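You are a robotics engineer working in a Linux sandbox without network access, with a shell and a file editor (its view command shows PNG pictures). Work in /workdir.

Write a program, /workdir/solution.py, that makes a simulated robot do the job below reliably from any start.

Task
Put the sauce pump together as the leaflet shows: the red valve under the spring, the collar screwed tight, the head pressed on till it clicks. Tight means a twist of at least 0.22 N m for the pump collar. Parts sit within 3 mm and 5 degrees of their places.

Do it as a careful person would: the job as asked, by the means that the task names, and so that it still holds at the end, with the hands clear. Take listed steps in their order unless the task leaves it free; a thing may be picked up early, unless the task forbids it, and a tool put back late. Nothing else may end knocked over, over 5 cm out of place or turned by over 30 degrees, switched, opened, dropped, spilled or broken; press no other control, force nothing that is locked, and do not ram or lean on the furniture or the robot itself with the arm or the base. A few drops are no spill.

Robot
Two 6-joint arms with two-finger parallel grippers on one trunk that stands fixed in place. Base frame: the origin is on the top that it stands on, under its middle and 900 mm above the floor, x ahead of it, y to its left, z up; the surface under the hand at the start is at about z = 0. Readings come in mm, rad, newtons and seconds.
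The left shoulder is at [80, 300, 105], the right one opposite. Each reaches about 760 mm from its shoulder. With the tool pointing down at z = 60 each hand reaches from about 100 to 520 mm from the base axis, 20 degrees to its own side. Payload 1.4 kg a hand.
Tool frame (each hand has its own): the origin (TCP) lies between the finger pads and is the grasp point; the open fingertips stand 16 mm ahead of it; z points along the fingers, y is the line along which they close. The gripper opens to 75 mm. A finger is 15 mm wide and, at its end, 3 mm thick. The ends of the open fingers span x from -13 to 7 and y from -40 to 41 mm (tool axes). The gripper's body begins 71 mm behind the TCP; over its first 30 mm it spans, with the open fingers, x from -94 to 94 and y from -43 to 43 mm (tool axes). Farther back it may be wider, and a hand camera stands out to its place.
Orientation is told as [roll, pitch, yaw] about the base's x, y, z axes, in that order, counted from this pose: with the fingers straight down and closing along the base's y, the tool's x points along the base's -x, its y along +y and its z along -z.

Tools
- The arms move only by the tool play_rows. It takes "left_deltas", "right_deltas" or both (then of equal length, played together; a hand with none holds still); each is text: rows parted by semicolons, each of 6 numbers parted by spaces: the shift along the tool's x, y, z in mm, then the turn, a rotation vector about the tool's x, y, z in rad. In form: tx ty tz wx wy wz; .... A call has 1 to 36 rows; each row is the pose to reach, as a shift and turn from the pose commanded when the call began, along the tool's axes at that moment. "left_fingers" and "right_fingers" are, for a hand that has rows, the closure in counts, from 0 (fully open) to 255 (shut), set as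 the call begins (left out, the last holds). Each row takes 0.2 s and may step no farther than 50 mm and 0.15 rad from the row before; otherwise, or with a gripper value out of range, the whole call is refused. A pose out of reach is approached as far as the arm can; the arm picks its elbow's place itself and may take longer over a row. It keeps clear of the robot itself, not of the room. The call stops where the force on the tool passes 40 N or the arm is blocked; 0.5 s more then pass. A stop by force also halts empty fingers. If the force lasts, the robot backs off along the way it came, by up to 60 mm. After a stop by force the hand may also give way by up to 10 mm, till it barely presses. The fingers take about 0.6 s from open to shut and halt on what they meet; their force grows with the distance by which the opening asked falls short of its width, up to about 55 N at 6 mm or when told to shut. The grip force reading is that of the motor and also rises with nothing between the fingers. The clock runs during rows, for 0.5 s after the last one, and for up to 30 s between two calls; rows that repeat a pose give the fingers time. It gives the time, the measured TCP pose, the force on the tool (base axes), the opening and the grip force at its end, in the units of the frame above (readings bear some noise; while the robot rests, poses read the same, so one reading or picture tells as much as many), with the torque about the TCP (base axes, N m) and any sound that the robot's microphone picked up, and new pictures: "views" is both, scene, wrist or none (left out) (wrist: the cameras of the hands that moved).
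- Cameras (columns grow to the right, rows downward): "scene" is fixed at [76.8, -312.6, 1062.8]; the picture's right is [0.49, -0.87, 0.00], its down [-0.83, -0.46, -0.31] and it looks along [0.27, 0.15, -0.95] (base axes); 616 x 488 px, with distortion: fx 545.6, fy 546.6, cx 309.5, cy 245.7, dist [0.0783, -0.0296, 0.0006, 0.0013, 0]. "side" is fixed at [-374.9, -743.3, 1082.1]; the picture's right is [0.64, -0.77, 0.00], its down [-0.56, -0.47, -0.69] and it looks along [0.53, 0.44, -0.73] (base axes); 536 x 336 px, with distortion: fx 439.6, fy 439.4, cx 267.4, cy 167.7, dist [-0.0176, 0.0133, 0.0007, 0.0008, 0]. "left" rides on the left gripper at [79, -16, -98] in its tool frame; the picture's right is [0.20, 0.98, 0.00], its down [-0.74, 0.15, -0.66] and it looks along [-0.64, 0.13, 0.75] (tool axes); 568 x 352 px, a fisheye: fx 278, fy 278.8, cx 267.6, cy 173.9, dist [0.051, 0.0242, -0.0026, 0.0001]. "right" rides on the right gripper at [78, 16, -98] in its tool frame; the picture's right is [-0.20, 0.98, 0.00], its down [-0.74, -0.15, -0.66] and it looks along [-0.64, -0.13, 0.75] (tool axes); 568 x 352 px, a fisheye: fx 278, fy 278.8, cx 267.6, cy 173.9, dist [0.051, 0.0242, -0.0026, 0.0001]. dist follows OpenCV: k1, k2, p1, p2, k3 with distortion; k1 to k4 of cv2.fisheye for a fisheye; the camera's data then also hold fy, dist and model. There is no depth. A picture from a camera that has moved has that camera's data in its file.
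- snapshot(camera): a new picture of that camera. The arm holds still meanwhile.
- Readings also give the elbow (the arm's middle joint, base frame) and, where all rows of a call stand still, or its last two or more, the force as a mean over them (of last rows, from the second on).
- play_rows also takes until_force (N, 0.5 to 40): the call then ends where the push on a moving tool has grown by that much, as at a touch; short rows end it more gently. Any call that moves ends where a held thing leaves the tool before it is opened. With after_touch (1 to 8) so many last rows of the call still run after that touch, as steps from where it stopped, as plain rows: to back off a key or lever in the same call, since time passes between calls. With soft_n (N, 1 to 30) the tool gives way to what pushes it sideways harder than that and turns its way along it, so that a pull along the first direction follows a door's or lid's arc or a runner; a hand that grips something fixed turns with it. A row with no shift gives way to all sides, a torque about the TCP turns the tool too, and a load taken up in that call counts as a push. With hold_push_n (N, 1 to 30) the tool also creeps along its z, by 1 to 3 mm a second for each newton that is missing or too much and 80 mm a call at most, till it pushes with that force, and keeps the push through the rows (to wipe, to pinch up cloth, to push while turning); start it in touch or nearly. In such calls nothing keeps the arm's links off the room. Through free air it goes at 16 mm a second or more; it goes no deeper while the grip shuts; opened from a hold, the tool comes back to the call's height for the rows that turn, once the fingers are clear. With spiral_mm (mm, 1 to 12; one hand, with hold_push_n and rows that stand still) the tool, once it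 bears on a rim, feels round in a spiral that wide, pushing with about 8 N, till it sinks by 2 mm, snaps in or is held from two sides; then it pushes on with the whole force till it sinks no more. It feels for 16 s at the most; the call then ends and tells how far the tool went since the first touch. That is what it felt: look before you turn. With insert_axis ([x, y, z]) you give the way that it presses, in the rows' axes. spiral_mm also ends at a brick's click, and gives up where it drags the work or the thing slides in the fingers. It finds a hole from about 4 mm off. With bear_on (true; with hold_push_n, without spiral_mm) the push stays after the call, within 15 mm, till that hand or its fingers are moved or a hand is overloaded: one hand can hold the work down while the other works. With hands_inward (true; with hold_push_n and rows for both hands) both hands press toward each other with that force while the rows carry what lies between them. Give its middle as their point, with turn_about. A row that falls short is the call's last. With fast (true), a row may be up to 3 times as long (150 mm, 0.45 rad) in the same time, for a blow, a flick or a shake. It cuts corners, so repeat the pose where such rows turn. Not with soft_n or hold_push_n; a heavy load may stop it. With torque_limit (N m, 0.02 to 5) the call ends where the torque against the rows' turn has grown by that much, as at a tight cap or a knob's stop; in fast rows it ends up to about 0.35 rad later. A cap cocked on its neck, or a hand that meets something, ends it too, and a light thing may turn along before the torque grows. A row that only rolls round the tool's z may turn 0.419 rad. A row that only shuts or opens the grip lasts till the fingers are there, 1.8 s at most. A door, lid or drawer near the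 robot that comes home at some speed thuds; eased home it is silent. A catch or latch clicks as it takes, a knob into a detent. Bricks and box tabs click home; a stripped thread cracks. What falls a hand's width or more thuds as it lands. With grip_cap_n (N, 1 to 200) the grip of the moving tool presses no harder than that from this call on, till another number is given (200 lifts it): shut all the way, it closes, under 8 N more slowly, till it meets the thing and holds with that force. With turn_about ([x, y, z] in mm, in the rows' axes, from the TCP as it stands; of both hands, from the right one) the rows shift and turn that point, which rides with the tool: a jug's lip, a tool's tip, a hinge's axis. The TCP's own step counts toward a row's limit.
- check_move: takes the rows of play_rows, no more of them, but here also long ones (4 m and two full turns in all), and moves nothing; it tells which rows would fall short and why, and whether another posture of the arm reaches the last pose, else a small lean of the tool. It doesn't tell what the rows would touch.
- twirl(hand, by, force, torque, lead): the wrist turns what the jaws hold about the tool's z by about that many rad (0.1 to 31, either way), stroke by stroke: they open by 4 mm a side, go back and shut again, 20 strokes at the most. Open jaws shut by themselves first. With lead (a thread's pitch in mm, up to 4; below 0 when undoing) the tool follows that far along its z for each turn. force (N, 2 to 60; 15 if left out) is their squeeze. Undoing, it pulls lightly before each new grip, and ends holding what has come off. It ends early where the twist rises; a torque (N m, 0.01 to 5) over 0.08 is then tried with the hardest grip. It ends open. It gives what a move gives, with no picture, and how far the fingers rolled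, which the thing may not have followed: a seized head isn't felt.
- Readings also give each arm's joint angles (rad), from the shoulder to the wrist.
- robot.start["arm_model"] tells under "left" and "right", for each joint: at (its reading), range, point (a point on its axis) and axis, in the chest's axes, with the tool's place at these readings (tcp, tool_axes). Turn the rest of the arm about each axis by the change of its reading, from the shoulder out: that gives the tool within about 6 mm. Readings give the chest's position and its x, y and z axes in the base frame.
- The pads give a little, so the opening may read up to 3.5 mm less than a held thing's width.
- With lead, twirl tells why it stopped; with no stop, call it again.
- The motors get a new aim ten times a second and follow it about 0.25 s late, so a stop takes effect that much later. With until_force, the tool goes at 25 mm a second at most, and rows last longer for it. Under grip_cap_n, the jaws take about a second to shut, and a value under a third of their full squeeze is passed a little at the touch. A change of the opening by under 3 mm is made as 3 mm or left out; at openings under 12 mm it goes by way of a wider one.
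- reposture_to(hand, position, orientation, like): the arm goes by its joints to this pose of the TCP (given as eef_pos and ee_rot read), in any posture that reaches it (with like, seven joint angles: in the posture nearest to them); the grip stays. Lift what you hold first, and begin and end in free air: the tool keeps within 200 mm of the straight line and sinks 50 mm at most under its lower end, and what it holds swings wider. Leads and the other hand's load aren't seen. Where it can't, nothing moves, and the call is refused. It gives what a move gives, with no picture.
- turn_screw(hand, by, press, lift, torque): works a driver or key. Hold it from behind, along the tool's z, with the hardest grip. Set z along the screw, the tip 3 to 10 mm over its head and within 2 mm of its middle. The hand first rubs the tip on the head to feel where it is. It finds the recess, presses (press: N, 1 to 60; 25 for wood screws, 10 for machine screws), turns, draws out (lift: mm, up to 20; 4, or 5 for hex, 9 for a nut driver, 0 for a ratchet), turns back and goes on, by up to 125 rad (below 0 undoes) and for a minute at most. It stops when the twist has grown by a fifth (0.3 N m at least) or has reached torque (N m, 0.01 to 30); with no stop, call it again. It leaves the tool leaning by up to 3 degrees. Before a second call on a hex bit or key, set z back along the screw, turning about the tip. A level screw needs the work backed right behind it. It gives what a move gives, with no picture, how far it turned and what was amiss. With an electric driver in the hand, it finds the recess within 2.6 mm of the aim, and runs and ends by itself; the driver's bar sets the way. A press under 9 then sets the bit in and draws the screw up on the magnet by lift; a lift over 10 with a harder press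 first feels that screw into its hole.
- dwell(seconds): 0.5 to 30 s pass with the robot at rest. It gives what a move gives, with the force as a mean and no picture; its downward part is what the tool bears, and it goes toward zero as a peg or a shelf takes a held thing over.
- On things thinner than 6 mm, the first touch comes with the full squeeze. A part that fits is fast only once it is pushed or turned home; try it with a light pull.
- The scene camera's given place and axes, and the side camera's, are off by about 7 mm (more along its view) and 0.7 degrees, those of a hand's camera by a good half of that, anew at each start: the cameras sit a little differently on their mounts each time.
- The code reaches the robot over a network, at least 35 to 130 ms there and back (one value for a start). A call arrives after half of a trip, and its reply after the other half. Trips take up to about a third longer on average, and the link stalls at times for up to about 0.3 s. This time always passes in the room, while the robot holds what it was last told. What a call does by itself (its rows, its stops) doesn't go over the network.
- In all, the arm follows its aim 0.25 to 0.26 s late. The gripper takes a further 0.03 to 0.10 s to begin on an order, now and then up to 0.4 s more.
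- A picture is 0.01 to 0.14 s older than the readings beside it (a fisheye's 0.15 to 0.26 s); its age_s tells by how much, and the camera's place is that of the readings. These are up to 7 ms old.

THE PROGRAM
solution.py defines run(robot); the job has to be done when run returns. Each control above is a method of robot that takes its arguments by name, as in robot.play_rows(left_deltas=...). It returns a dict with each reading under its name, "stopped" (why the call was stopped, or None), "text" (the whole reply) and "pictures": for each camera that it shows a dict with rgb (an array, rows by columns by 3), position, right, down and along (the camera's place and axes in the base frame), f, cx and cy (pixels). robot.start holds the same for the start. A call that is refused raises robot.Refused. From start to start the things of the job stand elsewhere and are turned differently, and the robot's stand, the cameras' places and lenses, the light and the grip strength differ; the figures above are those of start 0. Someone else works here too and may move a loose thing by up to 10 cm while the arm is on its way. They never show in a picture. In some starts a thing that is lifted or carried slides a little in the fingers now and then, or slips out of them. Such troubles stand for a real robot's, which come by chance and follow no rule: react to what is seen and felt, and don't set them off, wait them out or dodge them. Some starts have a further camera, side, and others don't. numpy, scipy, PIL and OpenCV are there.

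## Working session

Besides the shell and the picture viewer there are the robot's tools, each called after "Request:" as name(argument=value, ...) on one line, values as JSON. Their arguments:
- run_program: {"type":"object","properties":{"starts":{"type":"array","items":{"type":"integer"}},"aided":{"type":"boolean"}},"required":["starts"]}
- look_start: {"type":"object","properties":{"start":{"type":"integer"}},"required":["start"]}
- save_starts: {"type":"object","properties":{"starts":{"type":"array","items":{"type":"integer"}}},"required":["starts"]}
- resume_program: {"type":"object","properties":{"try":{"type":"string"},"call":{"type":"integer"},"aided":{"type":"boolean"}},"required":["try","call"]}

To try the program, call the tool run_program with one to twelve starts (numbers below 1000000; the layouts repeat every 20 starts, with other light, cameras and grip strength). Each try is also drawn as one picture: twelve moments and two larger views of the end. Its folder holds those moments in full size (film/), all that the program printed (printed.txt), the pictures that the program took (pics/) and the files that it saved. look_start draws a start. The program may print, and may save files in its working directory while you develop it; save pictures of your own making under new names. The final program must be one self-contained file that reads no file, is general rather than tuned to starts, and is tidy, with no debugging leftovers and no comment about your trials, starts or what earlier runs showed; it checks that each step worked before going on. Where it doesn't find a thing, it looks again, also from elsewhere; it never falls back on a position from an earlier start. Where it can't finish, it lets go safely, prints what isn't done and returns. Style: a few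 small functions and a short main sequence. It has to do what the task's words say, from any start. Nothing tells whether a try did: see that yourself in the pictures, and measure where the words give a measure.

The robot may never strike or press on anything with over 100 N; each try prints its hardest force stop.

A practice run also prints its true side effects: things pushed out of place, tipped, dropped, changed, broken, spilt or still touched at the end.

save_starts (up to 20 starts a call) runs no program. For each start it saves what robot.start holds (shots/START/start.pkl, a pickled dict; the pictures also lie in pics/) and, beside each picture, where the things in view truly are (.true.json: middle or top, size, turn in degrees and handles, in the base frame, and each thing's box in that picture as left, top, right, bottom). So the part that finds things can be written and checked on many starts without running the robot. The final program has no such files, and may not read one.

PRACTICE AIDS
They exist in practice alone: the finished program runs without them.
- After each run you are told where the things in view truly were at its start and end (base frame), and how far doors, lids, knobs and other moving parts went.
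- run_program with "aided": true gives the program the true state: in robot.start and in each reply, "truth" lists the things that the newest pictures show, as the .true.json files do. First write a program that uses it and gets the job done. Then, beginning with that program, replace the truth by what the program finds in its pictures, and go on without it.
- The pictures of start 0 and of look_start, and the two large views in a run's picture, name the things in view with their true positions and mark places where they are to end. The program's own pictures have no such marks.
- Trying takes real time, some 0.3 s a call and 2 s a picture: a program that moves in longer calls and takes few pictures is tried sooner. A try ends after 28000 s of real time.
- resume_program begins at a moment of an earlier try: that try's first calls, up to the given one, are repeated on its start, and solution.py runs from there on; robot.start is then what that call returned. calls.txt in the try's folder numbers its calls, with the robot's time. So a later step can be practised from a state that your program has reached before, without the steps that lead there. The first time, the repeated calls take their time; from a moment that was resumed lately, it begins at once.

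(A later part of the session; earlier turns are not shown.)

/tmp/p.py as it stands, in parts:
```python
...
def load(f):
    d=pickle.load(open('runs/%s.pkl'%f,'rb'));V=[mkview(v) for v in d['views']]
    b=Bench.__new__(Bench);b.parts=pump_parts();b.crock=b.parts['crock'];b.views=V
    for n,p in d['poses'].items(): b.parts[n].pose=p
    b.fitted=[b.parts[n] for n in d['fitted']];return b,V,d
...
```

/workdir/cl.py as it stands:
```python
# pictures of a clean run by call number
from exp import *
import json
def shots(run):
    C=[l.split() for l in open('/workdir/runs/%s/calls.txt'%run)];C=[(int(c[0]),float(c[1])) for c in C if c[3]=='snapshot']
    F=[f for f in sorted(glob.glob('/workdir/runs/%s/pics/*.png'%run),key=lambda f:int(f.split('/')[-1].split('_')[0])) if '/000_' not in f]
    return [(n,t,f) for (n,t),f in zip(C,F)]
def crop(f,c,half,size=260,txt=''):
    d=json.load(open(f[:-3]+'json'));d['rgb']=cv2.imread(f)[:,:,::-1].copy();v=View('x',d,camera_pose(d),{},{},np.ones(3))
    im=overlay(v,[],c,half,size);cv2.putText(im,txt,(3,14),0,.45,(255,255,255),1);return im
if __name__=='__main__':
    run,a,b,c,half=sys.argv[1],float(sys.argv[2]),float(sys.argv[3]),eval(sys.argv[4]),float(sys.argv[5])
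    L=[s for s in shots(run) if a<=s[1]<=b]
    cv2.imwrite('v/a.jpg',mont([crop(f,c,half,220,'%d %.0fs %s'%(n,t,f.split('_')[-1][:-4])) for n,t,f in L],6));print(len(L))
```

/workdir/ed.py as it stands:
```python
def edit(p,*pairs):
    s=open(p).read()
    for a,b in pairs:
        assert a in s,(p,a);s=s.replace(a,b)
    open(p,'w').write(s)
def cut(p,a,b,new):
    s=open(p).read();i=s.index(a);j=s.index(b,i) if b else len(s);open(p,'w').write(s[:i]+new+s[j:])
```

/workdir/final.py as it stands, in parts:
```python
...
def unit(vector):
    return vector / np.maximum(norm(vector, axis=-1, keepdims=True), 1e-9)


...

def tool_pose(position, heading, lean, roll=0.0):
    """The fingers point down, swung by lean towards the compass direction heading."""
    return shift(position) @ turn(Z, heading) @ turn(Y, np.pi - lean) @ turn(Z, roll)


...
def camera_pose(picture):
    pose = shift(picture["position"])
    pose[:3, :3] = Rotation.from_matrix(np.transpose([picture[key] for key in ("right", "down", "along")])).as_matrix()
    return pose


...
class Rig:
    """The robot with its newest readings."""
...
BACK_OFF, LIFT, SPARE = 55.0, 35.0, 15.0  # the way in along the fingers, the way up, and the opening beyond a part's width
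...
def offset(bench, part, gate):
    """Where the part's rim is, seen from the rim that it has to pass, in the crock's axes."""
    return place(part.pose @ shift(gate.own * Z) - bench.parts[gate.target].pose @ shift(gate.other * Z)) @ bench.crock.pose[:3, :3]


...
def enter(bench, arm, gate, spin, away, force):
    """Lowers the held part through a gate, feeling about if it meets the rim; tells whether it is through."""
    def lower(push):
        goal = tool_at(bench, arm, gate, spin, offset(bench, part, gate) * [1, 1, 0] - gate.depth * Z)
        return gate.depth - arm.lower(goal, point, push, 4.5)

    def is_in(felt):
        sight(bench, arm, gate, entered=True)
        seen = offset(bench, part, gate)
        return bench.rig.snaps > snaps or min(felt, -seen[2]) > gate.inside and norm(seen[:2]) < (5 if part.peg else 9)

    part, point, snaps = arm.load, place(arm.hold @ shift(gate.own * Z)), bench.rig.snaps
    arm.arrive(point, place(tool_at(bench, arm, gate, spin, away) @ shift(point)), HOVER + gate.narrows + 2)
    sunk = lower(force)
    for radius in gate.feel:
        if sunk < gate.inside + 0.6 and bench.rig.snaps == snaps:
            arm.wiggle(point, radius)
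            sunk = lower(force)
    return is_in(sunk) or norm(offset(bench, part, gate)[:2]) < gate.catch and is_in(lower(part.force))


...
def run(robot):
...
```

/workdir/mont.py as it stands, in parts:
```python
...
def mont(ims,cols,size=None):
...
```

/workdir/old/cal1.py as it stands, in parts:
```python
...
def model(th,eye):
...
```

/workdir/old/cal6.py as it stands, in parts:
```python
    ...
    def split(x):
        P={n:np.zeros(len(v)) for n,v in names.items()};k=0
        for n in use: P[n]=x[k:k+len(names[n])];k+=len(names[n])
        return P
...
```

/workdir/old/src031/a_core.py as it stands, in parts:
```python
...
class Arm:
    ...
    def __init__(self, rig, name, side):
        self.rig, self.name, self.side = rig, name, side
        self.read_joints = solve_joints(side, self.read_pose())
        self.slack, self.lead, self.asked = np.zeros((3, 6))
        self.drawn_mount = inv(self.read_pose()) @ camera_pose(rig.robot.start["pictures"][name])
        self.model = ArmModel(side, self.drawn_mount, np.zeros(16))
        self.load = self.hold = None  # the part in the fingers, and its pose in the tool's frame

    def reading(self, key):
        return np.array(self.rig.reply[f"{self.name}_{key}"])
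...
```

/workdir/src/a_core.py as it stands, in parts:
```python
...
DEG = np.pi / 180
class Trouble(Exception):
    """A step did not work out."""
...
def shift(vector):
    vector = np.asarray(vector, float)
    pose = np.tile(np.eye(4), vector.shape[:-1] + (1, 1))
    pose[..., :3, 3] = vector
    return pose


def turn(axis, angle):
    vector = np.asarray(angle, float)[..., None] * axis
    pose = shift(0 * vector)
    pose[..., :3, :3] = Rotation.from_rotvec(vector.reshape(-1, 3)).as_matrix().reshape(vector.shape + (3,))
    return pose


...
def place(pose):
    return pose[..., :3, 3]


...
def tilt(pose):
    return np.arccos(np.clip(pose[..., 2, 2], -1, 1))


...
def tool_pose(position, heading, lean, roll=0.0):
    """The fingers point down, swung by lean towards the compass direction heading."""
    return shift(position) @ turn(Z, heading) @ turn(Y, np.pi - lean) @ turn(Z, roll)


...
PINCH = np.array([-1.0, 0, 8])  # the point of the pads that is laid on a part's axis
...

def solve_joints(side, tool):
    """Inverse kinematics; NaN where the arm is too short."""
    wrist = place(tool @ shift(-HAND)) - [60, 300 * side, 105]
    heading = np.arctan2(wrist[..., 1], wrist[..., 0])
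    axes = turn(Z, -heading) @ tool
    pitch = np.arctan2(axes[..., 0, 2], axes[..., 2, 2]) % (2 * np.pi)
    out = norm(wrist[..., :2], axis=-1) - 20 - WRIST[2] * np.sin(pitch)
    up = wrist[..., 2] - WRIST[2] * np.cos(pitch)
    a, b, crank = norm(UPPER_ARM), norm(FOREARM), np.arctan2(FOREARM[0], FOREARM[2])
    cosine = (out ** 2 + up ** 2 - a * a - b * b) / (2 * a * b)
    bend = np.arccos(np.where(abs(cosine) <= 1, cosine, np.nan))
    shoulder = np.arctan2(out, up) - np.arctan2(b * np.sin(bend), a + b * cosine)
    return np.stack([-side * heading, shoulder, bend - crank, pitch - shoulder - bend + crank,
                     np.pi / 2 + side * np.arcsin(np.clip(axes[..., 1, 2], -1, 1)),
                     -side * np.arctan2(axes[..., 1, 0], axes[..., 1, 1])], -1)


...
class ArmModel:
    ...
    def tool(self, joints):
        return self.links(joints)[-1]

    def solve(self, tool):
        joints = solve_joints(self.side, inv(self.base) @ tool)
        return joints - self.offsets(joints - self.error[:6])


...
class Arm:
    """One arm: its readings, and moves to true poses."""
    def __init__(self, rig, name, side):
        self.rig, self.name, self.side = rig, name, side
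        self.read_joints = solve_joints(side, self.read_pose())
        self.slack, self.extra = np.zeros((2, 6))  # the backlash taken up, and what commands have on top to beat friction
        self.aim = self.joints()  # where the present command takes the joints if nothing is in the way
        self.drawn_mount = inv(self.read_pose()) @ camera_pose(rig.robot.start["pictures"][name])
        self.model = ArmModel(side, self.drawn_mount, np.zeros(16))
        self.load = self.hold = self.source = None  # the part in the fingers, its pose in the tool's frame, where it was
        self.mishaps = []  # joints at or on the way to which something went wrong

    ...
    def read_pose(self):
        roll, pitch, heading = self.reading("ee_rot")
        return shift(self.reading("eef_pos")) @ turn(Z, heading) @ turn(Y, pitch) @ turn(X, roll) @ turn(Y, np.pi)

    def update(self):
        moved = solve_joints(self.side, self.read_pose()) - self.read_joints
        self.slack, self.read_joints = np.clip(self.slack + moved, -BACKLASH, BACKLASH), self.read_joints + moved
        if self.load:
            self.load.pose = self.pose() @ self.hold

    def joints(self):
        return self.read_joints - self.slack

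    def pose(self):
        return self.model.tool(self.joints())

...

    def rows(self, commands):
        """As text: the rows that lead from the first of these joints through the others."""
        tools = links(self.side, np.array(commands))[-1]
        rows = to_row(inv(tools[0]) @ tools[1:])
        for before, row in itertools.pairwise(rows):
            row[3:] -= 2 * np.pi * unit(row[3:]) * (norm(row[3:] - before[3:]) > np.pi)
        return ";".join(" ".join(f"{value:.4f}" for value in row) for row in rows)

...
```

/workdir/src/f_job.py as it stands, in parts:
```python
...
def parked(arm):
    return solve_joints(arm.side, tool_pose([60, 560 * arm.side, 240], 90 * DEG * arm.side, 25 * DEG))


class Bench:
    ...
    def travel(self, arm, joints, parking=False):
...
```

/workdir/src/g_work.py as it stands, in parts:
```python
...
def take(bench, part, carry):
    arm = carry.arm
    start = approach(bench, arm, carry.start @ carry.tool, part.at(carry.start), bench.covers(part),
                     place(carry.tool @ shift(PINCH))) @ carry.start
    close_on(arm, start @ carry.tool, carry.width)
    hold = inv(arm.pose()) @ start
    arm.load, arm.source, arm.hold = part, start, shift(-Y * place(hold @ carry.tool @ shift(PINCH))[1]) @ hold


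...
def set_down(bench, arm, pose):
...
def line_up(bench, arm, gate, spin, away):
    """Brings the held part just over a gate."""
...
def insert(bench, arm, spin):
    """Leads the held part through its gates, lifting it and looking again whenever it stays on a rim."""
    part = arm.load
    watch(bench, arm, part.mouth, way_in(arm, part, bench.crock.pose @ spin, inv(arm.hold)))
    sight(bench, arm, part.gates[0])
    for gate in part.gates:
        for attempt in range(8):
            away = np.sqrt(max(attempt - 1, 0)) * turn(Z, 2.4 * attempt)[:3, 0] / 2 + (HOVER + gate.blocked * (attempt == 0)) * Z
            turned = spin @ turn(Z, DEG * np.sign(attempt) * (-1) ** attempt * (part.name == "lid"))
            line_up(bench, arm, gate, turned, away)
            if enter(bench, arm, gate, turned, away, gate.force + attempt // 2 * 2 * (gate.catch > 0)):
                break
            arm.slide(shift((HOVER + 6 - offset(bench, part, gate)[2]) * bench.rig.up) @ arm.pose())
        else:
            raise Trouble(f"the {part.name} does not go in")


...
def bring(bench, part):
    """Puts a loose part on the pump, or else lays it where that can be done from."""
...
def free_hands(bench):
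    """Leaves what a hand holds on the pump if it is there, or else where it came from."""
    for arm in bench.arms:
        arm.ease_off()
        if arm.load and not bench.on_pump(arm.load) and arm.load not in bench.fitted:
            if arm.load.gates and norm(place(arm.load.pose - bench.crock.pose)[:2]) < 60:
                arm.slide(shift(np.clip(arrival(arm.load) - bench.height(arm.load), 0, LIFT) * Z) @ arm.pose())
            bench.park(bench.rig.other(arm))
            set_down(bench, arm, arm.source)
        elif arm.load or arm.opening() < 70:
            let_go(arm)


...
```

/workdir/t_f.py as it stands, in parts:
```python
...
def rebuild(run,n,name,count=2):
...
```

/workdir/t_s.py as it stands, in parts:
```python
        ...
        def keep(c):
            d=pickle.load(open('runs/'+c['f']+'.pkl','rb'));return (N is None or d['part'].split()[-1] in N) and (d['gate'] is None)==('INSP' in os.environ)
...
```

View /workdir/v/a.jpg

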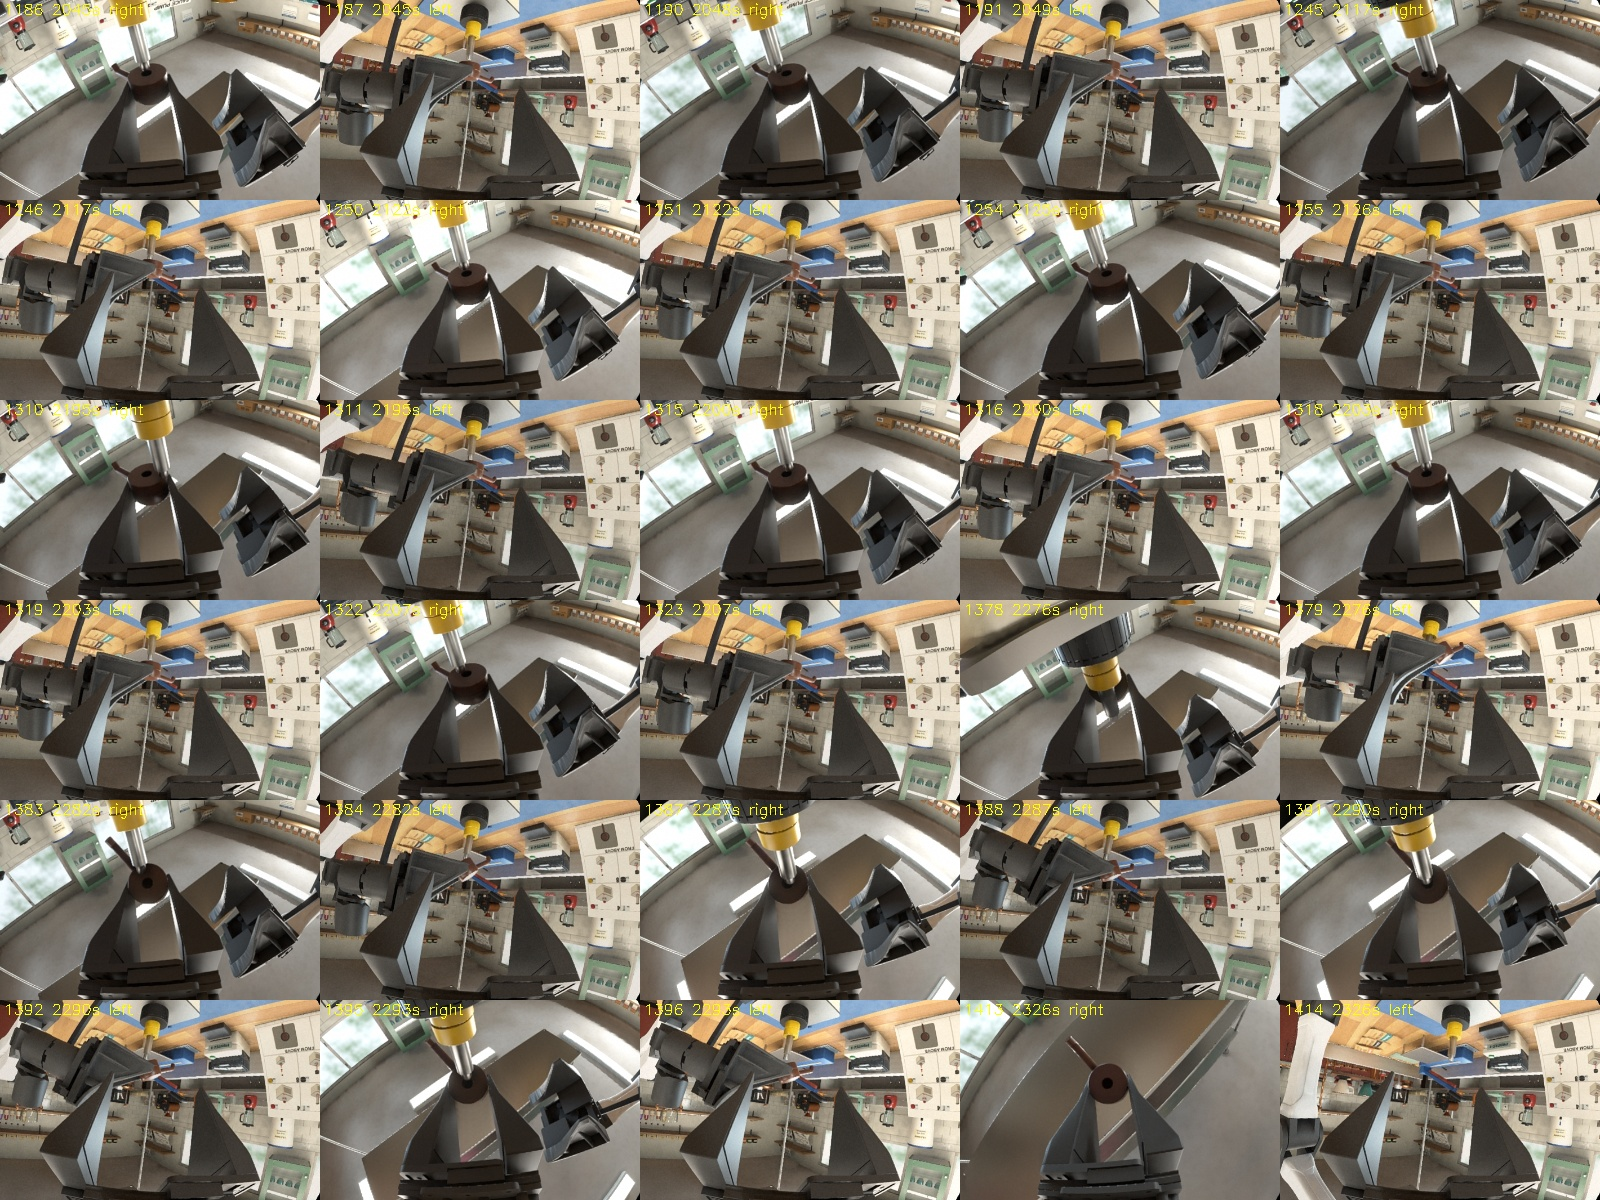

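```bash
cd /workdir && python - <<'EOF'
from cl import *
L=[s for s in shots('058_start372') if 1640<s[1]<2035]
print([(n,int(t),f.split('_')[-1][0]) for n,t,f in L])
ims=[]
for n,t,f in L[-20:]:
    im=cv2.resize(cv2.imread(f),(320,200));cv2.putText(im,'%d %.0fs %s'%(n,t,f.split('_')[-1][:-4]),(3,14),0,.5,(0,255,255),1);ims.append(im)
cv2.imwrite('v/a.jpg',mont(ims,5))
ims=[]
for run,c in(('058_start377',(244,36,150)),('058_start379',(262,35,150))):
    S_=[s for s in shots(run) if 'scene' not in s[2]];keep=[]
    for n,t,f in S_:
        d=json.load(open(f[:-3]+'json'));e=np.array(d['position'])-c
        if norm(e)<260 and -unit(e)@d['along']>0.8: keep.append((n,t,f))
    print(run,[(n,int(t)) for n,t,f in keep[::2]])
EOF
sed -n 1407,1412p runs/058_start372/calls.txt
```

```text
[(904, 1648, 'r'), (905, 1648, 'l'), (922, 1671, 'r'), (923, 1671, 'l'), (930, 1691, 'r'), (942, 1715, 'r'), (943, 1715, 'l'), (946, 1719, 'r'), (947, 1719, 'l'), (949, 1721, 'r'), (950, 1721, 'l'), (962, 1742, 'r'), (963, 1742, 'l'), (982, 1767, 'r'), (983, 1767, 'l'), (989, 1784, 'r'), (1001, 1807, 'r'), (1002, 1808, 'l'), (1005, 1811, 'r'), (1006, 1811, 'l'), (1009, 1815, 'r'), (1010, 1815, 'l'), (1012, 1817, 'r'), (1013, 1817, 'l'), (1043, 1861, 'r'), (1044, 1861, 'l'), (1048, 1866, 'r'), (1049, 1866, 'l'), (1051, 1869, 'r'), (1052, 1869, 'l'), (1077, 1908, 'r'), (1078, 1908, 'l'), (1082, 1912, 'r'), (1083, 1913, 'l'), (1085, 1915, 'r'), (1086, 1915, 'l'), (1088, 1917, 'r'), (1089, 1918, 'l'), (1121, 1964, 'r'), (1122, 1964, 'l'), (1126, 1970, 'r'), (1127, 1971, 'l'), (1130, 1974, 'r'), (1131, 1974, 'l'), (1173, 2030, 'r'), (1174, 2030, 'l')]
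058_start377 [(13, 25), (51, 107), (70, 143), (96, 259), (117, 299), (121, 303), (130, 312), (141, 323), (161, 358), (174, 370), (202, 397), (237, 467), (251, 502), (293, 614), (307, 650), (362, 780), (374, 792), (402, 838), (418, 853), (433, 867), (471, 921), (478, 927), (514, 965), (521, 976), (546, 1035), (564, 1061), (571, 1067), (586, 1084), (593, 1095), (680, 1283), (703, 1329), (730, 1368), (738, 1375), (749, 1387), (769, 1406), (791, 1444), (797, 1449), (826, 1486), (875, 1592), (882, 1598), (905, 1622), (911, 1631), (925, 1657), (939, 1686)]
058_start379 [(13, 25), (31, 62), (64, 123), (78, 154), (99, 221), (117, 241), (134, 272), (141, 277), (179, 315), (200, 355), (207, 361), (219, 372), (248, 417), (263, 431), (271, 437), (314, 496), (332, 514), (348, 530), (378, 558), (385, 568), (405, 610), (409, 614), (413, 618), (416, 620), (424, 629), (428, 633), (433, 639), (446, 652), (453, 666), (543, 862), (598, 961), (615, 999), (619, 1002), (622, 1004), (644, 1039), (649, 1044), (652, 1047), (660, 1055), (679, 1077), (701, 1119), (717, 1141), (735, 1164), (752, 1198), (756, 1202), (759, 1205), (770, 1216), (781, 1227), (785, 1229), (791, 1237), (811, 1281)]
1407 2312.3 s play_rows
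1408 2313.5 s play_rows
1409 2315.7 s play_rows
1410 2317.0 s play_rows
1411 2324.8 s play_rows
1412 2326.2 s play_rows
```

View /workdir/v/a.jpg

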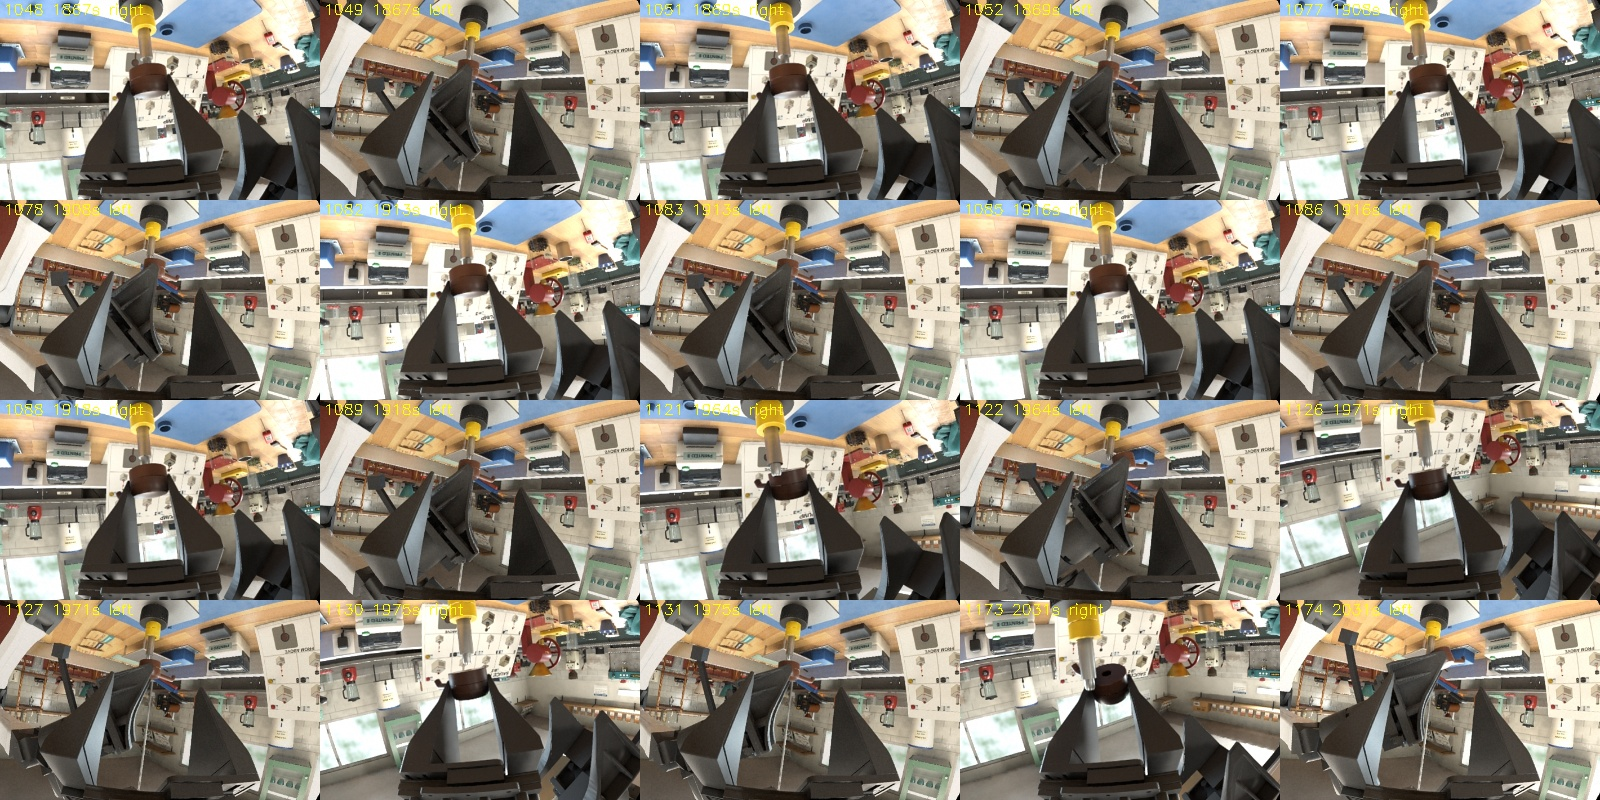

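```bash
cd /workdir && python - <<'EOF'
from cl import *
ims=[]
def add(run,ns,c,half):
    for n,t,f in shots(run):
        if n in ns: ims.append(crop(f,c,half,200,'%s %d %s'%(run[-3:],n,f.split('_')[-1][0])))
add('058_start372',(1012,1013,1043,1044,1051,1052,1077,1078),(276,-95,208),45)
add('058_start372',(1088,1089,1121,1122,1130,1131,1173,1174),(276,-95,208),45)
for run,c,a,b in(('058_start377',(244,36,150),900,1062),('058_start379',(262,35,150),490,615)):
    L=[s[0] for s in shots(run) if a<s[1]<b and 'scene' not in s[2]];print(L);L=[L[i] for i in np.linspace(0,len(L)-1,16).round().astype(int)];k=len(ims);add(run,L,c,60);ims+=[ims[0]*0]*(k+16-len(ims))
cv2.imwrite('v/a.jpg',mont(ims,8))
EOF
```

```text
[468, 469, 471, 472, 475, 476, 478, 479, 493, 494, 514, 515, 521, 528, 536, 546, 547, 550, 551, 564, 565]
[314, 315, 317, 318, 332, 333, 337, 338, 348, 349, 358, 359, 378, 379, 385, 392, 395, 405, 406, 409, 410]
```

View /workdir/v/a.jpg

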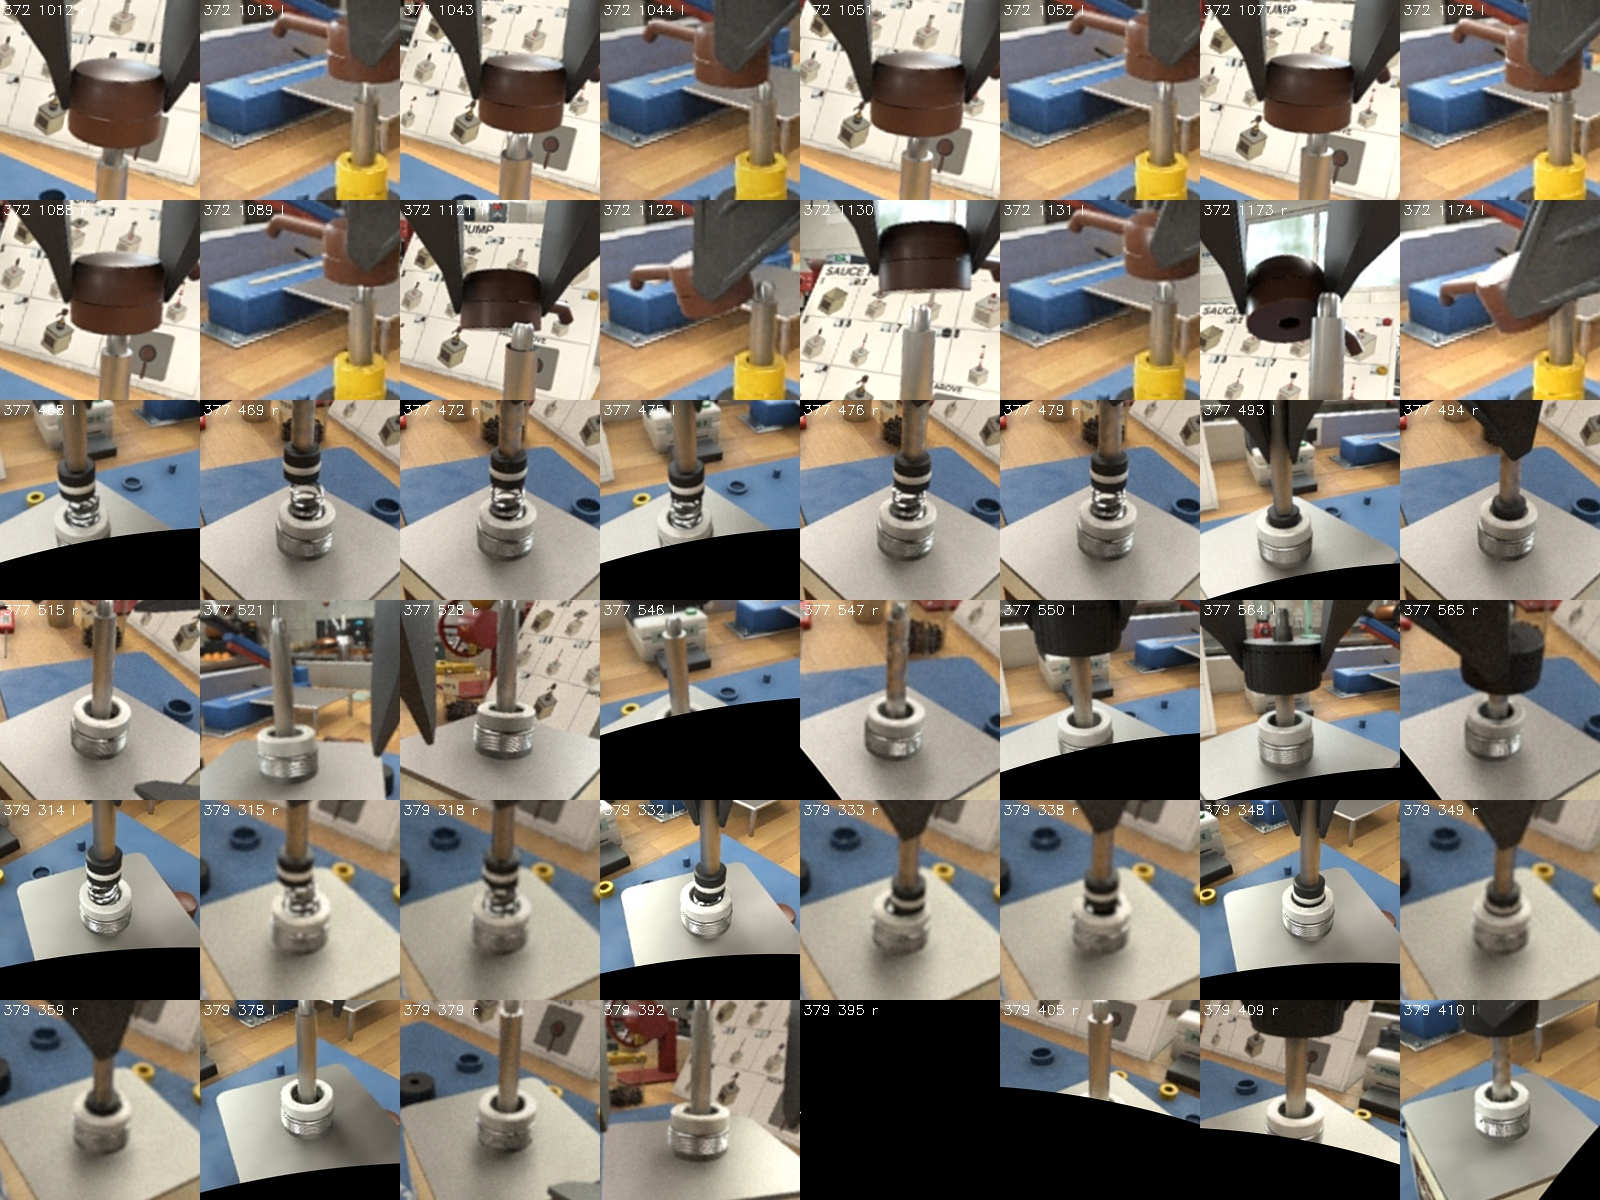

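```bash
cd /workdir && cat > p1.py <<'EOF'
from ed import *
edit('src/a_core.py',
('''def solve_joints(side, tool):
    """Inverse kinematics; NaN where the arm is too short."""''','''def solve_joints(side, tool, beyond=np.nan):
    """Inverse kinematics; where the arm is too short, the cosine of the elbow's bend is taken as beyond."""'''),
('''np.where(abs(cosine) <= 1, cosine, np.nan)''','''np.where(abs(cosine) <= 1, cosine, beyond)'''),
('''        moved = solve_joints(self.side, self.read_pose()) - self.read_joints''','''        moved = solve_joints(self.side, self.read_pose(), 1.0) - self.read_joints'''),
('''        self.load = self.hold = self.source = None  # the part in the fingers, its pose in the tool's frame, where it was
''','''        self.load = self.hold = None  # the part in the fingers, and its pose in the tool's frame
        self.source = self.first_hold = None  # where it was taken from, and how it was held then
'''),
('''    def rows(self, commands):''','''    def swivelled(self):
        """Whether the load has turned far in the fingers since it was taken."""
        return tilt(inv(self.first_hold) @ self.hold) > 15 * DEG

    def rows(self, commands):'''))
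edit('src/g_work.py',
('''    arm.load, arm.source, arm.hold = part, start, shift(-Y * place(hold @ carry.tool @ shift(PINCH))[1]) @ hold
''','''    arm.hold = shift(-Y * place(hold @ carry.tool @ shift(PINCH))[1]) @ hold
    arm.load, arm.source, arm.first_hold = part, start, arm.hold
'''),
('''            line_up(bench, arm, gate, turned, away)
''','''            line_up(bench, arm, gate, turned, away)
            if attempt and arm.swivelled():
                raise Trouble(f"the {part.name} has swivelled in the fingers")
'''),
('''    """Leaves what a hand holds on the pump if it is there, or else where it came from."""''',
'''    """Leaves what a hand holds on the pump if it is there, or else where it came from; a squat part may be left to right itself."""'''),
('''            set_down(bench, arm, arm.source)
''','''            askew = arm.swivelled() and arm.load.length < 30
            set_down(bench, arm, arm.source @ inv(arm.first_hold) @ arm.hold if askew else arm.source)
'''))
EOF
python p1.py; python build.py; cat > t_h.py <<'EOF'
from t_f import *
b,V=rebuild('057_start367',1047,'head');head=b.parts['head'];b.rig.allows=lambda *a,**k:True
for a in b.arms: a.read_joints=parked(a);a.aim=a.joints();a.load=None
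def play(s,path,opening=None,**k):
    s.read_joints=np.array(path[-1]);s.slack=np.zeros(6);s.aim=s.joints()
    if opening is not None: b.rig.reply=dict(b.rig.reply,**{s.name+'_opening':max(opening,34),s.name+'_ft_force':[0,0,0]})
    if s.load: s.load.pose=s.pose()@s.hold
    return dict(stopped=None)
Arm.play=play;dev.approach=lambda bench,arm,tool,*a:(bench.travel(arm,arm.model.solve(tool@shift(-BACK_OFF*Z))),np.eye(4))[1]
dev.watch=lambda *a:None;dev.sight=lambda *a,**k:None;N=[]
def enter(bench,arm,*a):
    N.append(1);arm.hold=shift(PINCH)@turn(Y,11*DEG)@shift(-PINCH)@arm.hold;return False
dev.enter=enter;start=head.pose
try: bring(b,head)
except Trouble as t: print(t,len(N))
arm=[a for a in b.arms if a.load][0];print('lean',180-tilt(arm.pose())/DEG,place(head.pose).round())
free_hands(b);print(arm.load,place(head.pose-start).round(1),tilt(head.pose)/DEG,180-tilt(arm.pose())/DEG,180-tilt(start@inv(arm.first_hold))/DEG)
print(solve_joints(1,tool_pose([1400,300,600],0,1.5),1.0),solve_joints(1,tool_pose([1400,300,600],0,1.5)))
EOF
python t_h.py; grep -n "arm.load = \|\.load, \|\.load = " src/*.py | cut -c1-150
```

```text
unused ['_', '__init__', 'run']
undefined []
twice set()
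2181 lines; longest 146 15
the head has swivelled in the fingers 2
lean 57.027632902464546 [327.  18. 216.]
None [-4.3  3.  -6.5] 21.999763313117246 35.00065632020227 35.000235200962095
[-0.    1.1   0.24  0.3   1.57 -0.  ] [-0.     nan   nan   nan  1.57 -0.  ]
src/a_core.py:271:        self.load = self.hold = None  # the part in the fingers, and its pose in the tool's frame
src/a_core.py:324:            lost, self.load = self.load, None
src/f_job.py:39:        return self.things(arm.load, pump=1.0) + [replace(piece, berth=berth) for piece in pieces]
src/g_work.py:64:    arm.load, arm.source, arm.first_hold = part, start, arm.hold
src/g_work.py:68:    arm.load = None
src/g_work.py:126:    views, held, tries = both_views(bench, arm), part is arm.load, []
src/g_work.py:144:    part, pivot = arm.load, place(inv(arm.hold) @ shift(PINCH))[2] * Z
src/g_work.py:173:        if norm((offset(bench, arm.load, gate) - away) * [1, 1, 0.25]) < within and tilt(inv(bench.crock.pose) @ arm.load.pose) < 2.
src/g_work.py:188:    part, point, snaps = arm.load, place(arm.hold @ shift(gate.own * Z)), bench.rig.snaps
src/g_work.py:219:    part, gate = arm.load, arm.load.gates[0]
src/g_work.py:229:    part, low = arm.load, lowest_hold(arm.load, inv(arm.hold))
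```

```bash
cd /workdir && python - <<'EOF'
from cl import *
m=inv(shift([78,16,-98]))
P0=pickle.load(open('shots/0/start.pkl','rb'))
class R: Refused=Exception;start=P0
rig=Rig(R);mount=rig.arms['right'].drawn_mount
for n,t,f in shots('058_start372'):
    if 1000<n<1200 and 'right' in f:
        d=json.load(open(f[:-3]+'json'));T=camera_pose(d)@inv(mount);print(n,place(T@shift(PINCH)).round(1),'lean %.1f'%(180-tilt(T)/DEG),(solve_joints(-1,T)).round(3))
EOF
sed -n 1013,1044p runs/058_start372/calls.txt | awk '{printf "%s ", $2} END {print ""}'
```

```text
1001 [ 249.4 -119.2  240.5] lean 34.1 [ 0.76 -0.33  1.67  1.21  1.59  0.08]
1005 [ 249.5 -121.2  231.4] lean 35.6 [ 0.79 -0.37  1.74  1.15  1.64  0.08]
1009 [ 247.2 -117.5  230. ] lean 35.5 [ 0.76 -0.38  1.75  1.15  1.58  0.1 ]
1012 [ 247.6 -119.   229.6] lean 35.7 [ 0.76 -0.38  1.76  1.14  1.58  0.1 ]
1043 [ 262.6 -113.5  225.9] lean 39.9 [ 0.72 -0.41  1.82  1.03  1.55  0.05]
1048 [ 249.2 -120.6  227.7] lean 39.2 [ 0.77 -0.44  1.83  1.07  1.61  0.08]
1051 [ 249.1 -119.   229.9] lean 39.6 [ 0.77 -0.44  1.82  1.07  1.61  0.08]
1077 [ 253.8 -112.   226. ] lean 42.6 [ 0.77 -0.47  1.88  0.98  1.59  0.08]
1082 [ 248.5 -120.9  227.3] lean 41.0 [ 0.78 -0.47  1.86  1.04  1.61  0.07]
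1085 [ 249.9 -120.3  229.2] lean 41.1 [ 0.77 -0.47  1.85  1.04  1.61  0.06]
1088 [ 249.9 -118.6  228.7] lean 40.9 [ 0.78 -0.46  1.85  1.04  1.61  0.06]
1121 [ 264.2 -101.5  215.8] lean 43.4 [ 0.76 -0.44  1.92  0.9   1.57  0.08]
1126 [ 251.3 -120.2  226.7] lean 60.2 [ 0.82 -0.77  2.2   0.67  1.69  0.06]
1130 [ 250.7 -121.6  229.3] lean 59.3 [ 0.84 -0.76  2.18  0.7   1.71  0.05]
1173 [255.2 -99.3 211.2] lean 61.0 [ 0.92 -0.73  2.27  0.55  1.78  0.08]
1178 [ 250.5 -122.2  228.7] lean 87.7 [ 0.96 -1.17  2.68  0.1   1.89  0.01]
1182 [ 246.1 -115.7  225.3] lean 89.1 [ 0.97 -1.19  2.72  0.06  1.86  0.04]
1186 [ 251.1 -120.3  225.8] lean 89.1 [ 0.97 -1.19  2.72  0.05  1.91  0.04]
1190 [ 246.3 -115.5  225.6] lean 90.6 [ 0.97 -1.21  2.75  0.02  1.86  0.05]
1817.9 1821.1 1822.1 1823.1 1824.1 1825.0 1826.0 1827.0 1828.0 1828.9 1830.1 1831.1 1832.0 1839.4 1840.4 1841.4 1842.4 1843.3 1844.3 1845.4 1846.3 1853.7 1854.7 1855.7 1856.7 1857.6 1858.6 1859.6 1860.5 1861.5 1861.6 1861.7 
```

```bash
cd /workdir && cat > p1.py <<'EOF'
from ed import *
edit('src/g_work.py',('''        if sunk < gate.inside + 0.6 and bench.rig.snaps == snaps:
''','''        if sunk < gate.inside + 0.6 and bench.rig.snaps == snaps and norm(offset(bench, part, gate)[:2]) < 7:
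'''))
EOF
python p1.py && python build.py && python t_h.py && cp -r src old/src059 && cp final.py solution.py && cp final.py old/solution059.py && python -c "import solution" && diff old/solution058.py solution.py | grep '^>' | cut -c1-150; ls runs | grep -c "start38\|start392"; ls -d runs/*start38[0-9] runs/*start392 2>/dev/null
```

```text
unused ['_', '__init__', 'run']
undefined []
twice set()
2181 lines; longest 146 15
the head has swivelled in the fingers 2
lean 57.027632902464546 [327.  18. 216.]
None [-4.3  3.  -6.5] 21.999763313117246 35.00065632020227 35.000235200962095
[-0.    1.1   0.24  0.3   1.57 -0.  ] [-0.     nan   nan   nan  1.57 -0.  ]
> def solve_joints(side, tool, beyond=np.nan):
>     """Inverse kinematics; where the arm is too short, the cosine of the elbow's bend is taken as beyond."""
>     bend = np.arccos(np.where(abs(cosine) <= 1, cosine, beyond))
>         self.load = self.hold = None  # the part in the fingers, and its pose in the tool's frame
>         self.source = self.first_hold = None  # where it was taken from, and how it was held then
>         moved = solve_joints(self.side, self.read_pose(), 1.0) - self.read_joints
>     def swivelled(self):
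>         """Whether the load has turned far in the fingers since it was taken."""
>         return tilt(inv(self.first_hold) @ self.hold) > 15 * DEG
> 
>     arm.hold = shift(-Y * place(hold @ carry.tool @ shift(PINCH))[1]) @ hold
>     arm.load, arm.source, arm.first_hold = part, start, arm.hold
>         if sunk < gate.inside + 0.6 and bench.rig.snaps == snaps and norm(offset(bench, part, gate)[:2]) < 7:
>             if attempt and arm.swivelled():
>                 raise Trouble(f"the {part.name} has swivelled in the fingers")
>     """Leaves what a hand holds on the pump if it is there, or else where it came from; a squat part may be left to right itself."""
>             askew = arm.swivelled() and arm.load.length < 30
>             set_down(bench, arm, arm.source @ inv(arm.first_hold) @ arm.hold if askew else arm.source)
1
```

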